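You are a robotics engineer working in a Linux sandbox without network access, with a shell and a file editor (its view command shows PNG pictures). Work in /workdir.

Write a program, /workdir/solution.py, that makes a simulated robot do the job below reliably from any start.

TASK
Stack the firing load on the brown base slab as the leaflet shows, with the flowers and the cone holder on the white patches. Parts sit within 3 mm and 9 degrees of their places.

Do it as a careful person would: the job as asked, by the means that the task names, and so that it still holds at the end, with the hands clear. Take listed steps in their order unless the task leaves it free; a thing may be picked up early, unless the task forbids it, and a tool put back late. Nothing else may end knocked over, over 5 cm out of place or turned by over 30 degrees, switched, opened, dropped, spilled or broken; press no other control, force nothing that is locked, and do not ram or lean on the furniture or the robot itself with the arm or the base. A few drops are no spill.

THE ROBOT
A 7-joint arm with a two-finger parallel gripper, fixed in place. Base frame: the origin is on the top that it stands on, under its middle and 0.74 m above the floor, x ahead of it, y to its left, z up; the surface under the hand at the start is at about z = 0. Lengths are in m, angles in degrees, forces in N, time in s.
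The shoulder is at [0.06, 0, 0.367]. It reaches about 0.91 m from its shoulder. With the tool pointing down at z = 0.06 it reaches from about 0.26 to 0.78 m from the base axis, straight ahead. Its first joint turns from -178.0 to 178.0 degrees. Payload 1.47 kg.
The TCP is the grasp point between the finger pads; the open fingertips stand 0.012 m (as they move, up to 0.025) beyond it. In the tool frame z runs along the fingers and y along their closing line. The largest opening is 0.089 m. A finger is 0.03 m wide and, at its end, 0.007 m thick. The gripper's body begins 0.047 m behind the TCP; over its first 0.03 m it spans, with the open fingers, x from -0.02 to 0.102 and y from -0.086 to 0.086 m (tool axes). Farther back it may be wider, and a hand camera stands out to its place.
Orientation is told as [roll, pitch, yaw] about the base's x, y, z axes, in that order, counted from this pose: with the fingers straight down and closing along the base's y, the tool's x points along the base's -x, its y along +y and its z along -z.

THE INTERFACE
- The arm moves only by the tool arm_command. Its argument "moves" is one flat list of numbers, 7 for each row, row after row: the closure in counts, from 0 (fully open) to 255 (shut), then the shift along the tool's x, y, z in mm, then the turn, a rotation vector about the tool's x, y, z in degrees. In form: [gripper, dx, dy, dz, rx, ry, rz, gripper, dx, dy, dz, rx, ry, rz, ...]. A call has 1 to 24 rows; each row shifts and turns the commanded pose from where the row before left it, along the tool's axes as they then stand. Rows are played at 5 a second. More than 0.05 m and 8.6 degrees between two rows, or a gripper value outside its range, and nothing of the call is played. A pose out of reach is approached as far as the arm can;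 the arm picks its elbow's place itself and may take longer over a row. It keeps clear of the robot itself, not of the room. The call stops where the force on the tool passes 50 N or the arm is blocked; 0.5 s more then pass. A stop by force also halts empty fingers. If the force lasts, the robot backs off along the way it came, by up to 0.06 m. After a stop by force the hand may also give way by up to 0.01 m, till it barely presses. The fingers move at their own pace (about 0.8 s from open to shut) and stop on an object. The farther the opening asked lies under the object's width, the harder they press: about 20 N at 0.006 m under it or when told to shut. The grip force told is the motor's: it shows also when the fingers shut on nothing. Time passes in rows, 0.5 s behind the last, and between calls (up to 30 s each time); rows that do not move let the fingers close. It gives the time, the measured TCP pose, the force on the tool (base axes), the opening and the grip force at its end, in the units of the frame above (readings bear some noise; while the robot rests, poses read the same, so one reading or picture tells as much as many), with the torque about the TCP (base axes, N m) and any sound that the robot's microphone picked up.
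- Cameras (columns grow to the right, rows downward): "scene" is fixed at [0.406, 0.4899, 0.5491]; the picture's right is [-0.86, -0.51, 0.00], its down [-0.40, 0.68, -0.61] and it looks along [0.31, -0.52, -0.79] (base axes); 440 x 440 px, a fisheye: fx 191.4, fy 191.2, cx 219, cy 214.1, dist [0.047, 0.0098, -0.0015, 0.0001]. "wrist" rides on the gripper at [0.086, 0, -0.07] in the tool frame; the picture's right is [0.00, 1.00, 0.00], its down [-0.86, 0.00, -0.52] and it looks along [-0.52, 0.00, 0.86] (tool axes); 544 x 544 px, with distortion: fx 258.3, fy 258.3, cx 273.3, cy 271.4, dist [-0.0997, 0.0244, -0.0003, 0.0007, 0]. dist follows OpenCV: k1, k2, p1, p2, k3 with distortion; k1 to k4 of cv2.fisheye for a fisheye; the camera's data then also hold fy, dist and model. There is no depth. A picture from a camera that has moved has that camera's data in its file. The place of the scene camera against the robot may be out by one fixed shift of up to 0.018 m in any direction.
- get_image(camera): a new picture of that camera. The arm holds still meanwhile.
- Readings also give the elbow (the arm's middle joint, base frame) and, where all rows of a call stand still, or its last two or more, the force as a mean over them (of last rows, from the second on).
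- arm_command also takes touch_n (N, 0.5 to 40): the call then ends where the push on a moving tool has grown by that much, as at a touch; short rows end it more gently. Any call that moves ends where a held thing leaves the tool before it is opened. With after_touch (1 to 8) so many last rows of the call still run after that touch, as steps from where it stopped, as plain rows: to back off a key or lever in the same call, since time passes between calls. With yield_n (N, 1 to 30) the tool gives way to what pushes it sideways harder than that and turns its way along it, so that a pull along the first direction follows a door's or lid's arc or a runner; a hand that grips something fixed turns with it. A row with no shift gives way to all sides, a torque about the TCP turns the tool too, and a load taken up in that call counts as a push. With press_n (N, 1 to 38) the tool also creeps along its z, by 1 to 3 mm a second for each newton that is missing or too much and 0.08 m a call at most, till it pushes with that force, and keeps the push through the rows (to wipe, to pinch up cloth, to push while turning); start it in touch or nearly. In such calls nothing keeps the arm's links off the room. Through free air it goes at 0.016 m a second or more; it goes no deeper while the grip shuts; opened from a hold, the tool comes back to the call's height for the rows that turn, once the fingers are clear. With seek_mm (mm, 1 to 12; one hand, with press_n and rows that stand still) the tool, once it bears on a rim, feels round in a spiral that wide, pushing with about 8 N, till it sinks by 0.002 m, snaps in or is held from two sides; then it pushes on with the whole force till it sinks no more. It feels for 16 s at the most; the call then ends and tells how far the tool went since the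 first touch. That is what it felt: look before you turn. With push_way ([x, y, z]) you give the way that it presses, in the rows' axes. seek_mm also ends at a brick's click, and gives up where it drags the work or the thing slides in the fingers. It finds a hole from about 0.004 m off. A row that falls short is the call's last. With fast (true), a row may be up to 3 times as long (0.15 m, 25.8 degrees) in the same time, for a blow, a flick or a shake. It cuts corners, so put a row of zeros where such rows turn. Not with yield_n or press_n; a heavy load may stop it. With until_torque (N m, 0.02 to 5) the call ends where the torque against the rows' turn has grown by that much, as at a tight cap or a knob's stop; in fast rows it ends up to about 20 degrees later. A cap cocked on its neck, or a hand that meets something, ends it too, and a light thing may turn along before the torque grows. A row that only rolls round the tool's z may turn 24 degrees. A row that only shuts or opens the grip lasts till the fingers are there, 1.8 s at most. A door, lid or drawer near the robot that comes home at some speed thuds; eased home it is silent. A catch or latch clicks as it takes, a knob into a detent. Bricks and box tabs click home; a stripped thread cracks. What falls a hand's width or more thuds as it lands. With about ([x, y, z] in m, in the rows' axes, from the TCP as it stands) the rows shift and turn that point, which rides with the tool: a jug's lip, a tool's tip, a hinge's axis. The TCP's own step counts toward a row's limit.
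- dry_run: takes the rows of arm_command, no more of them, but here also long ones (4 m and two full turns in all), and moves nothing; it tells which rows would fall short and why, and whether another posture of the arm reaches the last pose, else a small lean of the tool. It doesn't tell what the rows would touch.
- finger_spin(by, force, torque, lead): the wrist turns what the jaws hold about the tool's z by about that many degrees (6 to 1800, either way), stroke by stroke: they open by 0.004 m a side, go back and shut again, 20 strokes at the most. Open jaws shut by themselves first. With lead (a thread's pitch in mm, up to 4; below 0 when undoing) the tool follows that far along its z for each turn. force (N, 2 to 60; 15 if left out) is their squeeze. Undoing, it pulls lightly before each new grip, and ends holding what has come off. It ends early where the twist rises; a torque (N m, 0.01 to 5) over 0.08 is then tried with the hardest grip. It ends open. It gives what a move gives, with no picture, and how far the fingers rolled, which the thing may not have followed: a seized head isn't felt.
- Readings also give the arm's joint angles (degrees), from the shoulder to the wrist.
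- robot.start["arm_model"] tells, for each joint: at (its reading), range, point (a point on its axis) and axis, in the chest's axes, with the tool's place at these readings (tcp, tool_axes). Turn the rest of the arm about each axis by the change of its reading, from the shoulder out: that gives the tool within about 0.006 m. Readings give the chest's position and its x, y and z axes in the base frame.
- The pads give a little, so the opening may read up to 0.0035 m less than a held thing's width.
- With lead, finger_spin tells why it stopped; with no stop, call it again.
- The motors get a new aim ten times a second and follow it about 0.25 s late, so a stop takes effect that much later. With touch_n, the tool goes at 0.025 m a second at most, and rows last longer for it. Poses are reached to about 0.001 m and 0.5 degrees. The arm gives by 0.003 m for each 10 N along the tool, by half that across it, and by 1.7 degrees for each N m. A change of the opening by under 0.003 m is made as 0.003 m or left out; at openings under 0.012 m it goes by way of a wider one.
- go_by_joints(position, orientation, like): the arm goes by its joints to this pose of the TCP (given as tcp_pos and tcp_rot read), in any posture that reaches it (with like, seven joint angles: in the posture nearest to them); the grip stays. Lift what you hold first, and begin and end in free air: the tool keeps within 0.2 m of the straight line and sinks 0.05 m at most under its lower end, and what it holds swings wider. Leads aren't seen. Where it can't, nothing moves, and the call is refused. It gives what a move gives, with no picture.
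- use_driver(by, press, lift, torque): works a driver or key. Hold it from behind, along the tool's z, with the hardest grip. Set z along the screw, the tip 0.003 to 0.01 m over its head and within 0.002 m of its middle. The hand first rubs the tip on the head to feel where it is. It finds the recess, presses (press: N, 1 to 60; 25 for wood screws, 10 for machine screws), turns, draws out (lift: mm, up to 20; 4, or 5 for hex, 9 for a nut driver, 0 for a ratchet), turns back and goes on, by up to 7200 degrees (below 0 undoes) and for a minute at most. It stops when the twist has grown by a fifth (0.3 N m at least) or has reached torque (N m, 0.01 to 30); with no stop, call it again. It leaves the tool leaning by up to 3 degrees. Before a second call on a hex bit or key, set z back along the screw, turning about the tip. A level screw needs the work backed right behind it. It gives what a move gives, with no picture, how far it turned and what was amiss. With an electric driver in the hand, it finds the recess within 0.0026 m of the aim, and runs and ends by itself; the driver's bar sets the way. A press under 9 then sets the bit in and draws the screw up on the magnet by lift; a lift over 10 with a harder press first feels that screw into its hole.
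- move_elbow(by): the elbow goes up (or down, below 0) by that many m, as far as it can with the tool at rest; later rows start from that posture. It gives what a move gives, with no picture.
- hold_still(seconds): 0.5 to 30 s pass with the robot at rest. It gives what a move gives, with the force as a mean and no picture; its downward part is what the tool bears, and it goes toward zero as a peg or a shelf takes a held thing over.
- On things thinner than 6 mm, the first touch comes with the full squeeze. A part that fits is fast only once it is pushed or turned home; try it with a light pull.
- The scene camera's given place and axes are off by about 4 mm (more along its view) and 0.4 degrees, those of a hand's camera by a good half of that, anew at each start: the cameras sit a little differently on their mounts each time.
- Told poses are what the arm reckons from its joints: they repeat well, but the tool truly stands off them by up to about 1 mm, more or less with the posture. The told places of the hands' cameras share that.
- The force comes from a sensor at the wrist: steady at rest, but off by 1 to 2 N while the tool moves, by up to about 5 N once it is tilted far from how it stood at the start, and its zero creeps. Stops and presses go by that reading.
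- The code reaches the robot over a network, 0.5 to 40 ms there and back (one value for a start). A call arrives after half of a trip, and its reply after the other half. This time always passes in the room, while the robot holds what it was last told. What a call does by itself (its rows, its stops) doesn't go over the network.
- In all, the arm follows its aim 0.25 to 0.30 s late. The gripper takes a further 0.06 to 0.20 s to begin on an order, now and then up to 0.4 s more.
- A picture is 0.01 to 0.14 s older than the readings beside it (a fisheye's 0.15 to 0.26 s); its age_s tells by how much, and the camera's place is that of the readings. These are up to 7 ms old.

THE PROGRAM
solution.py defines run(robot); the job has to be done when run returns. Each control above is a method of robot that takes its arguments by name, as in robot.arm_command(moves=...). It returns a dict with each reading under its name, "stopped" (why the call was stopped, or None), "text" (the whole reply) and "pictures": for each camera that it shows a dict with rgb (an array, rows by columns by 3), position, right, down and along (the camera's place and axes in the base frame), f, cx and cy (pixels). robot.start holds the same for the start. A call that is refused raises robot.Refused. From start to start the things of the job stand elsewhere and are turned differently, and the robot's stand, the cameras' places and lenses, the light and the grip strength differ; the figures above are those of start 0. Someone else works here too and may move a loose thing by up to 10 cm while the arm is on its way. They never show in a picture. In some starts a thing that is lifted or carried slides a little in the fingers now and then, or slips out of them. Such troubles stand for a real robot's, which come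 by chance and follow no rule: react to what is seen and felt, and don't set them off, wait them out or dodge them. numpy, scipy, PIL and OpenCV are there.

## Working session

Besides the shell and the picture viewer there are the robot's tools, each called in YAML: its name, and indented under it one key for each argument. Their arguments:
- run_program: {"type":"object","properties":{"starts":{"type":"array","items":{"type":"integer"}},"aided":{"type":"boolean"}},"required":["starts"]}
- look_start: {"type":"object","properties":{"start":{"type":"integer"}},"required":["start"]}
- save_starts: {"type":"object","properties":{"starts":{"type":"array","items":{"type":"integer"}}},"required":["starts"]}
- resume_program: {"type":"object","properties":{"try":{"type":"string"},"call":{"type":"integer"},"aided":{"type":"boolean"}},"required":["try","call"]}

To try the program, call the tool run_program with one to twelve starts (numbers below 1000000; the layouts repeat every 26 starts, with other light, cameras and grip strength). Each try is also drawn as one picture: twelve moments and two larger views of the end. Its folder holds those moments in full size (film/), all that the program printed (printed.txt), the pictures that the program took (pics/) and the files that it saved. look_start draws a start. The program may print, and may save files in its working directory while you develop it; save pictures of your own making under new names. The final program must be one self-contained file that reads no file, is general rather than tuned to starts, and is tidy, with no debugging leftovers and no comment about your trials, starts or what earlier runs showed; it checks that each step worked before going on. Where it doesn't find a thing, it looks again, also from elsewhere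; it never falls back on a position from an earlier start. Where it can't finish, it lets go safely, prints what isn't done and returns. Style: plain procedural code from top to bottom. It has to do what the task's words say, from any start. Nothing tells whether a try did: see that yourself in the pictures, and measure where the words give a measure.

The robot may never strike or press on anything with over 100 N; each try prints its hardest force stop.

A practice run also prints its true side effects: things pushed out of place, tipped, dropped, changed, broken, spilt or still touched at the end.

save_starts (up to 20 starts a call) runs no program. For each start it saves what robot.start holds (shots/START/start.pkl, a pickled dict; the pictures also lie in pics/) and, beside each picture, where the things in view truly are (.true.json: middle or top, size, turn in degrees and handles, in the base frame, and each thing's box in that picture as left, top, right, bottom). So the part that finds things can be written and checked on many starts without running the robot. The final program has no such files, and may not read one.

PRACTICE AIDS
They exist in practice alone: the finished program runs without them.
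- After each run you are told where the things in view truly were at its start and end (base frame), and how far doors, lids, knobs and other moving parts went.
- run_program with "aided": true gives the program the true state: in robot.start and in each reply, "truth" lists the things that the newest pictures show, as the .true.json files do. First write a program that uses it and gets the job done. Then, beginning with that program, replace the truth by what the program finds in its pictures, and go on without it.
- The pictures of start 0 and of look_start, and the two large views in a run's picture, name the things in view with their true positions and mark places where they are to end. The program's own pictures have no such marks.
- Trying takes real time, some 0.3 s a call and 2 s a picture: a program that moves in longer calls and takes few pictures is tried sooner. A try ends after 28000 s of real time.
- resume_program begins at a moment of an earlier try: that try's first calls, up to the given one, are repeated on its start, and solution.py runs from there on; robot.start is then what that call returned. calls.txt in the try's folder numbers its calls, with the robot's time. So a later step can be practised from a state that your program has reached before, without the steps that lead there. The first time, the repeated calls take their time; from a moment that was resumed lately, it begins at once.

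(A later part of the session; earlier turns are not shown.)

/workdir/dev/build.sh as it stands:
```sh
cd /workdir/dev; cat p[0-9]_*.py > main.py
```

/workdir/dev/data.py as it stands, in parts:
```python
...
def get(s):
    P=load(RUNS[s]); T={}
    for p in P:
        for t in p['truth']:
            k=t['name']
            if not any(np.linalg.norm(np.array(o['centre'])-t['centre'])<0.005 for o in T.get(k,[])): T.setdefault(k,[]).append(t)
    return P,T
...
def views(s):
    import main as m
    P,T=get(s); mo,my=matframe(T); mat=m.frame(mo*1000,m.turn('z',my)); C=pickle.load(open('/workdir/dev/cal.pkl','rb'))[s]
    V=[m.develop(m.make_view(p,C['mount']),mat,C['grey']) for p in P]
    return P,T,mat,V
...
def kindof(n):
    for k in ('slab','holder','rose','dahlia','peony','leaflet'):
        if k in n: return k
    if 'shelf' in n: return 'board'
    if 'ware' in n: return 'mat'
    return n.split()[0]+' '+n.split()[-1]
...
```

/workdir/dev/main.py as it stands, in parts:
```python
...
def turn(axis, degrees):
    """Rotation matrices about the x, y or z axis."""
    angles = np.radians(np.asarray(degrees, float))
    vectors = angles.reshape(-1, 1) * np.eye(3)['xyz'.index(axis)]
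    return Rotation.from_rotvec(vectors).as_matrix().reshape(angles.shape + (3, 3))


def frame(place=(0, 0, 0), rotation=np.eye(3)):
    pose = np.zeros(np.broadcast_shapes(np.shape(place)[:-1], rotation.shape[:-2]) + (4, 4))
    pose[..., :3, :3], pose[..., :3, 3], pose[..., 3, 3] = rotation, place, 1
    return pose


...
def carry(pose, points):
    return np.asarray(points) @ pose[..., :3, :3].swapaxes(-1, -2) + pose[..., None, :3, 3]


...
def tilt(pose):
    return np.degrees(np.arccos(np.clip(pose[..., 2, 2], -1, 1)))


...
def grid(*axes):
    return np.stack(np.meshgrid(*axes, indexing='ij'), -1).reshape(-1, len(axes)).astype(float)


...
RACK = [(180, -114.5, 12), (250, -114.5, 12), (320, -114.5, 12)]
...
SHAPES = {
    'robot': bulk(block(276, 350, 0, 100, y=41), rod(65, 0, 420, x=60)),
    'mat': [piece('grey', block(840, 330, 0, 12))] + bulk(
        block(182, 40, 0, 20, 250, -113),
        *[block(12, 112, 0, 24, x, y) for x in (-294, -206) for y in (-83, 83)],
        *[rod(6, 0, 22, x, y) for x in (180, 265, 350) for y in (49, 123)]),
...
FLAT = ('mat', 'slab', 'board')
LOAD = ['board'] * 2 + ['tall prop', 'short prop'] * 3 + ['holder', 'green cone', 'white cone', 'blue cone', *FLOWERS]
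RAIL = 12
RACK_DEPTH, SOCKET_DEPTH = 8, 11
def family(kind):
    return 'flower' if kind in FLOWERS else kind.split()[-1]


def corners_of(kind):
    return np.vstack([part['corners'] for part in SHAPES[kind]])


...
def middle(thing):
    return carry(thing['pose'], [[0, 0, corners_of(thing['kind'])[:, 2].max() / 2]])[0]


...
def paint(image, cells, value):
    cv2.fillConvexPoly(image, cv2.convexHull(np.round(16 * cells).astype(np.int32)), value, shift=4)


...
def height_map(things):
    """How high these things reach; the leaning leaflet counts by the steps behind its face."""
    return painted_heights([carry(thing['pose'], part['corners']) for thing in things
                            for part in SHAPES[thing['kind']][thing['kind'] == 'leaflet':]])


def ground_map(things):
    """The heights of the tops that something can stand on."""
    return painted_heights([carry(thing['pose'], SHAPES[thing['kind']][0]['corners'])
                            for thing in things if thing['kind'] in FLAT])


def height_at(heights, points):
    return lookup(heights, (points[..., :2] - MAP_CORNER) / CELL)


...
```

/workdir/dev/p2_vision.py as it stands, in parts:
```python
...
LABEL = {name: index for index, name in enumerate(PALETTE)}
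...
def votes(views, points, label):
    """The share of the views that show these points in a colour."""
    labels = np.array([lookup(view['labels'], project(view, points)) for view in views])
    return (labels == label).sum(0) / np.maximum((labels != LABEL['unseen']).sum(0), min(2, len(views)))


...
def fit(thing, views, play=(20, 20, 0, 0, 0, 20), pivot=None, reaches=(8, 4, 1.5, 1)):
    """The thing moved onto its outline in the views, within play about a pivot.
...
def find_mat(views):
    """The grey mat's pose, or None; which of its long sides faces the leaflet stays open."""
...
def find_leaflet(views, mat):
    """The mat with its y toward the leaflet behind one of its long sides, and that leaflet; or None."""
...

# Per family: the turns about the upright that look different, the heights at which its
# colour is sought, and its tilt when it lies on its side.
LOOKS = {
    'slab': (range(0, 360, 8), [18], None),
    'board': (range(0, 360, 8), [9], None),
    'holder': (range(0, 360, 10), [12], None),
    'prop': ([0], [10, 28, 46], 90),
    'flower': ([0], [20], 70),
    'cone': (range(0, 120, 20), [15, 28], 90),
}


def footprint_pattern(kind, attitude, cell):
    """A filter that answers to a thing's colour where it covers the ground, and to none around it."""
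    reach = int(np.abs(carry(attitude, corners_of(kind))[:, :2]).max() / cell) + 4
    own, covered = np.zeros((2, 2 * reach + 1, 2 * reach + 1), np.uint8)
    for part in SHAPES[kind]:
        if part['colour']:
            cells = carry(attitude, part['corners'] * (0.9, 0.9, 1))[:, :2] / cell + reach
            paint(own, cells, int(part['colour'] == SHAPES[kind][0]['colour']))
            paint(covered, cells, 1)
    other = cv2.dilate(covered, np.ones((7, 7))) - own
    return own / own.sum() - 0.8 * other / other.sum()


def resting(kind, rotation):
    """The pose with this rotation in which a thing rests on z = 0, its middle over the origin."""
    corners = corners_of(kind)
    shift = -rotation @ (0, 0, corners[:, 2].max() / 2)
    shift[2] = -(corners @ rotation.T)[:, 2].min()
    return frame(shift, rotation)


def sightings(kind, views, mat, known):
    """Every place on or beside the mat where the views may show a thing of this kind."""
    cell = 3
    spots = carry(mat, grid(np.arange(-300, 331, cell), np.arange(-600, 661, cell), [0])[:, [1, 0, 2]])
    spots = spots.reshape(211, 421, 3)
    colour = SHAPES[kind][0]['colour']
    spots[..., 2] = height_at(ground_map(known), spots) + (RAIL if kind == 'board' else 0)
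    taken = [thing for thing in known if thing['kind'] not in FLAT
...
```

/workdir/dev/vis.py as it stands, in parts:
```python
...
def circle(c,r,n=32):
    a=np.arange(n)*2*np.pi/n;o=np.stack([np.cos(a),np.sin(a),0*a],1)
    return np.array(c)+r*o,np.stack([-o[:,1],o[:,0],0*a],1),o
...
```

View /tmp/o.png

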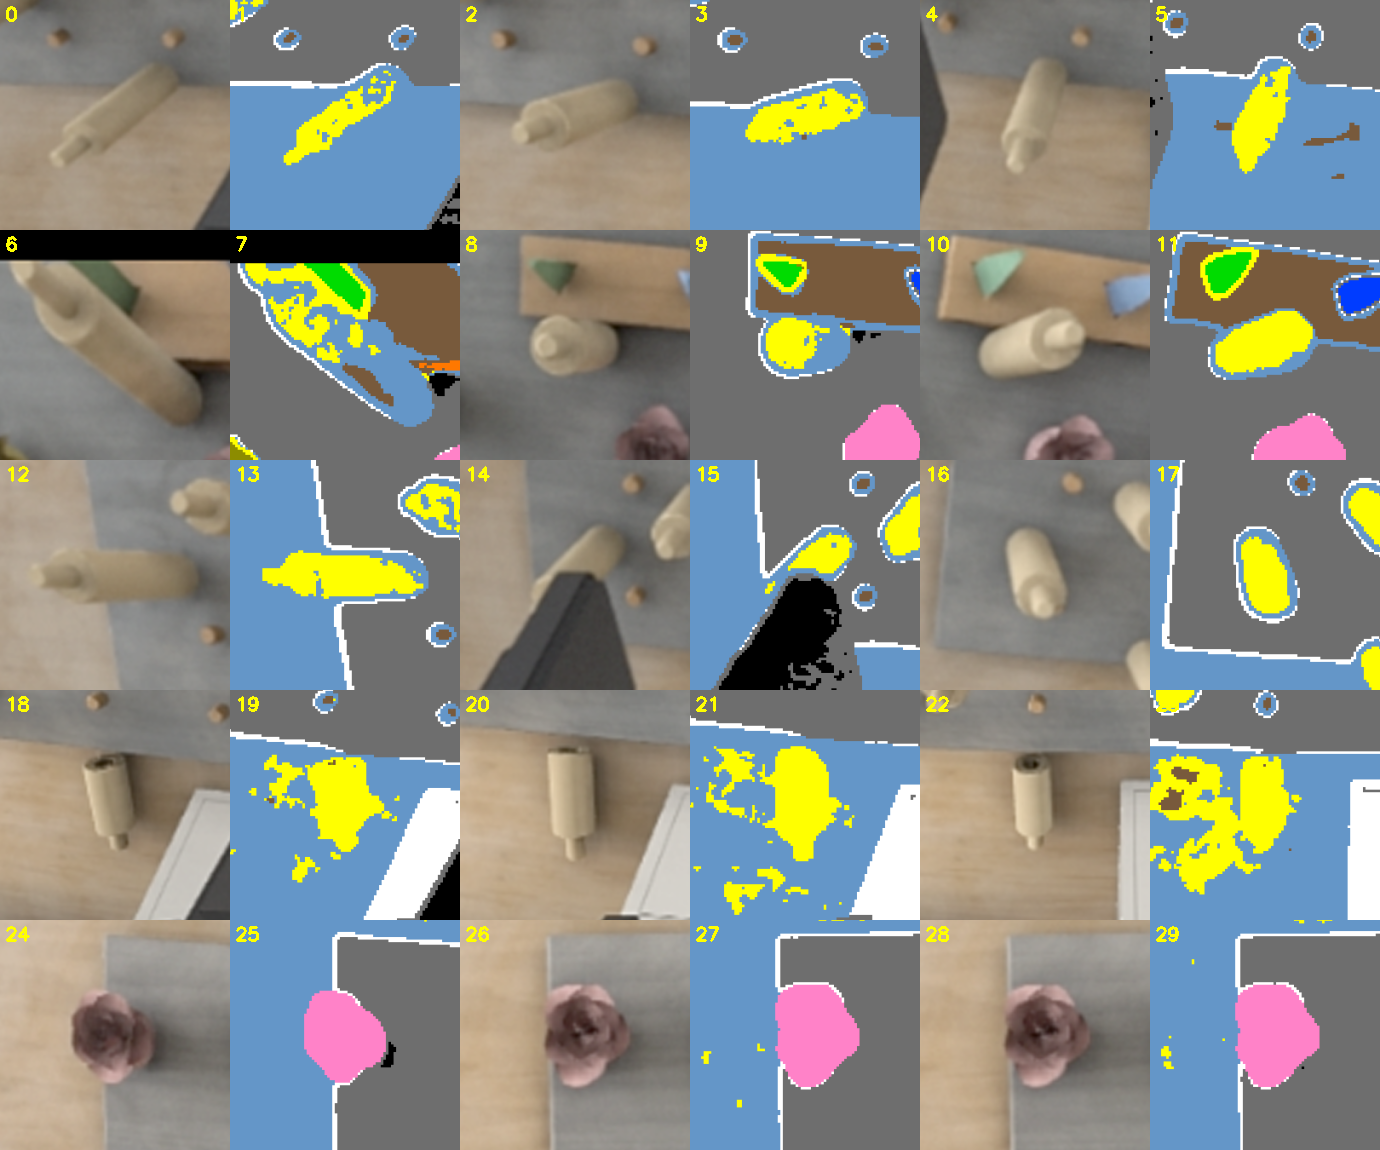

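```bash
cd /workdir; python - <<'E'
p='dev/p2_vision.py'; s=open(p).read()
i=s.index("# Per family: the turns")
s=s[:i]+'''# Per family: the turns about the upright that look different, the heights at which its
# colour is sought, and its tilt when it lies on its side.
LOOKS = {
    'slab': (range(0, 360, 8), [18], None),
    'board': (range(0, 360, 8), [9], None),
    'holder': (range(0, 360, 10), [12], None),
    'prop': ([0], [24, 36, 48], 90),
    'flower': ([0], [20], 70),
    'cone': (range(0, 120, 20), [15, 28], 90),
}


def footprint_pattern(kind, attitude, cell):
    """A filter that answers to a thing's colour where it covers the ground, and to none around it."""
    reach = int(np.abs(carry(attitude, corners_of(kind))[:, :2]).max() / cell) + 4
    own, covered = np.zeros((2, 2 * reach + 1, 2 * reach + 1), np.uint8)
    for part in SHAPES[kind]:
        if part['colour']:
            cells = carry(attitude, part['corners'] * (0.9, 0.9, 1))[:, :2] / cell + reach
            paint(own, cells, int(part['colour'] == SHAPES[kind][0]['colour']))
            paint(covered, cells, 1)
    other = cv2.dilate(covered, np.ones((7, 7))) - own
    return own / own.sum() - 0.8 * other / other.sum()


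def resting(kind, rotation):
    """The pose with this rotation in which a thing rests on z = 0, its middle over the origin."""
    corners = corners_of(kind)
    shift = -rotation @ (0, 0, corners[:, 2].max() / 2)
    shift[2] = -(corners @ rotation.T)[:, 2].min()
    return frame(shift, rotation)


def guesses(kind, views, mat, known):
    """The poses on or beside the mat in which the views' colours suggest a thing of this kind."""
    cell = 3
    spots = carry(mat, grid(np.arange(-300, 331, cell), np.arange(-600, 661, cell), [0])[:, [1, 0, 2]])
    spots = spots.reshape(211, 421, 3)
    spots[..., 2] = height_at(ground_map(known), spots) + (RAIL if kind == 'board' else 0)
    colour = SHAPES[kind][0]['colour']
    taken = [thing for thing in known if thing['kind'] == 'robot'
             or any(part['colour'] == colour for part in SHAPES[thing['kind']])]
    vacant = height_at(cv2.dilate(height_map(taken), np.ones((3, 3))), spots) == 0
    yaws, levels, lying_tilt = LOOKS[family(kind)]
    ways = [(turn('z', yaws), levels)]
    if lying_tilt:
        ways.append((turn('z', np.arange(0, 360, 20)) @ turn('y', lying_tilt), [min(levels[0], 14)]))
    for rotations, levels in ways:
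        shares = np.min([votes(views, spots + (0, 0, level), LABEL[colour]) for level in levels], 0) ** 2 * vacant
        attitudes = [resting(kind, rotation) for rotation in rotations]
        scores = np.array([cv2.filter2D(shares, -1, footprint_pattern(kind, attitude, cell)) for attitude in attitudes])
        peaks = scores.max(0)
        for _ in range(14 if family(kind) == 'prop' else 3):
            row, column = np.unravel_index(peaks.argmax(), peaks.shape)
            if peaks[row, column] < 0.12:
                break
            cv2.circle(peaks, (int(column), int(row)), 25 if kind in FLAT else 6, 0, -1)
            for index in np.flatnonzero(scores[:, row, column] >= 0.85 * scores[:, row, column].max()):
                yield dict(kind=kind, pose=frame(spots[row, column], mat[:3, :3]) @ attitudes[index])
    if family(kind) == 'cone':
        yield from (dict(kind=kind, pose=mat @ frame(socket), sunk=RACK_DEPTH) for socket in RACK)


def upright(thing):
    return tilt(thing['pose']) < 20


def likelihood(thing):
    """How well a fitted thing is borne out, counting that most things stand upright."""
    return thing['support'] + 0.1 * upright(thing)


def overlap(thing, other):
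    gap = middle(thing) - middle(other)
    if thing['kind'] == other['kind'] == 'board':
        return np.hypot(*gap[:2]) < 100 and abs(gap[2]) < 20
    return other['kind'] not in FLAT and np.hypot(*gap[:2]) < 21 and abs(gap[2]) < 40


def find_things(kinds, views, mat, known):
    """The likeliest things of these kinds, one for each entry, that stand apart from the known ones."""
    kinds, found = list(kinds), []
    for group in (['slab'], ['board'], sorted(set(LOAD) - {'board'})):
        sightings = [fit(guess, views, play=(10, 10, 0, 0, 0, 20), reaches=(10, 5, 2.5))
                     for kind in group if kind in kinds for guess in guesses(kind, views, mat, known + found)]
        for thing in sorted(sightings, key=likelihood, reverse=True):
            if (thing['kind'] in kinds and likelihood(thing) > 0.4
                    and not any(overlap(thing, other) for other in known + found)):
                kinds.remove(thing['kind'])
                found.append(thing)
    return found
'''
open(p,'w').write(s)
E
sh dev/build.sh; cat > dev/t_sight.py <<'E'
import sys,time;sys.path.insert(0,'/workdir/dev')
from data import *
import main as m
for s in map(int,sys.argv[1:]):
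    P,T,mat,V=views(s); TT={kindof(k):v for k,v in T.items()}
    f=m.find_mat(V[:3]); known=m.find_leaflet(V[:3],f)+[dict(kind='robot',pose=np.eye(4))]
    known[0]=m.fit(known[0],V[:9],reaches=(15,8,4,2)); mat=known[0]['pose']; t0=time.time()
    F=m.find_things(['slab']+m.LOAD,V[3:9],mat,known); out=[]
    for f in F:
        k=f['kind'];c=m.middle(f); ly=not m.upright(f)
        d=[np.linalg.norm((c-np.array(t['centre'])*1000)[:2]) for t in TT[k]]; t=TT[k][np.argmin(d)]
        if min(d)>4 or ly!=(t.get('tilt',0)>30): out.append(f"WRONG {k} {ly} {min(d):.1f} {f['support']:.2f}")
        elif f['support']<0.6 or ly: out.append(f"{k} {'L'*int(ly)} {f['support']:.2f}")
    print(s,len(F),f'{time.time()-t0:.1f}s',out)
E
python dev/t_sight.py 0 1 2 3 4 5 6 8 & python dev/t_sight.py 9 11 14 17 20 22 25; wait
```

```text
9 16 7.9s []
11 16 7.4s []
14 16 7.0s ['white cone  0.59', 'blue cone  0.53', 'dahlia  0.42', 'WRONG rose True 3.1 0.50']
17 16 7.6s ['short prop L 0.75']
20 16 7.6s []
22 16 6.8s ['short prop L 0.73']
25 16 6.7s ['tall prop L 0.83', 'rose  0.53']
0 16 7.5s ['rose  0.56', 'dahlia  0.50']
1 16 7.7s ['peony  0.60', 'white cone  0.58']
2 16 7.2s ['short prop L 0.68']
3 16 7.2s ['peony L 0.75']
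4 16 6.9s ['white cone  0.57', 'short prop L 0.61']
5 16 7.1s ['short prop L 0.67']
6 16 7.3s []
8 16 7.6s []
```

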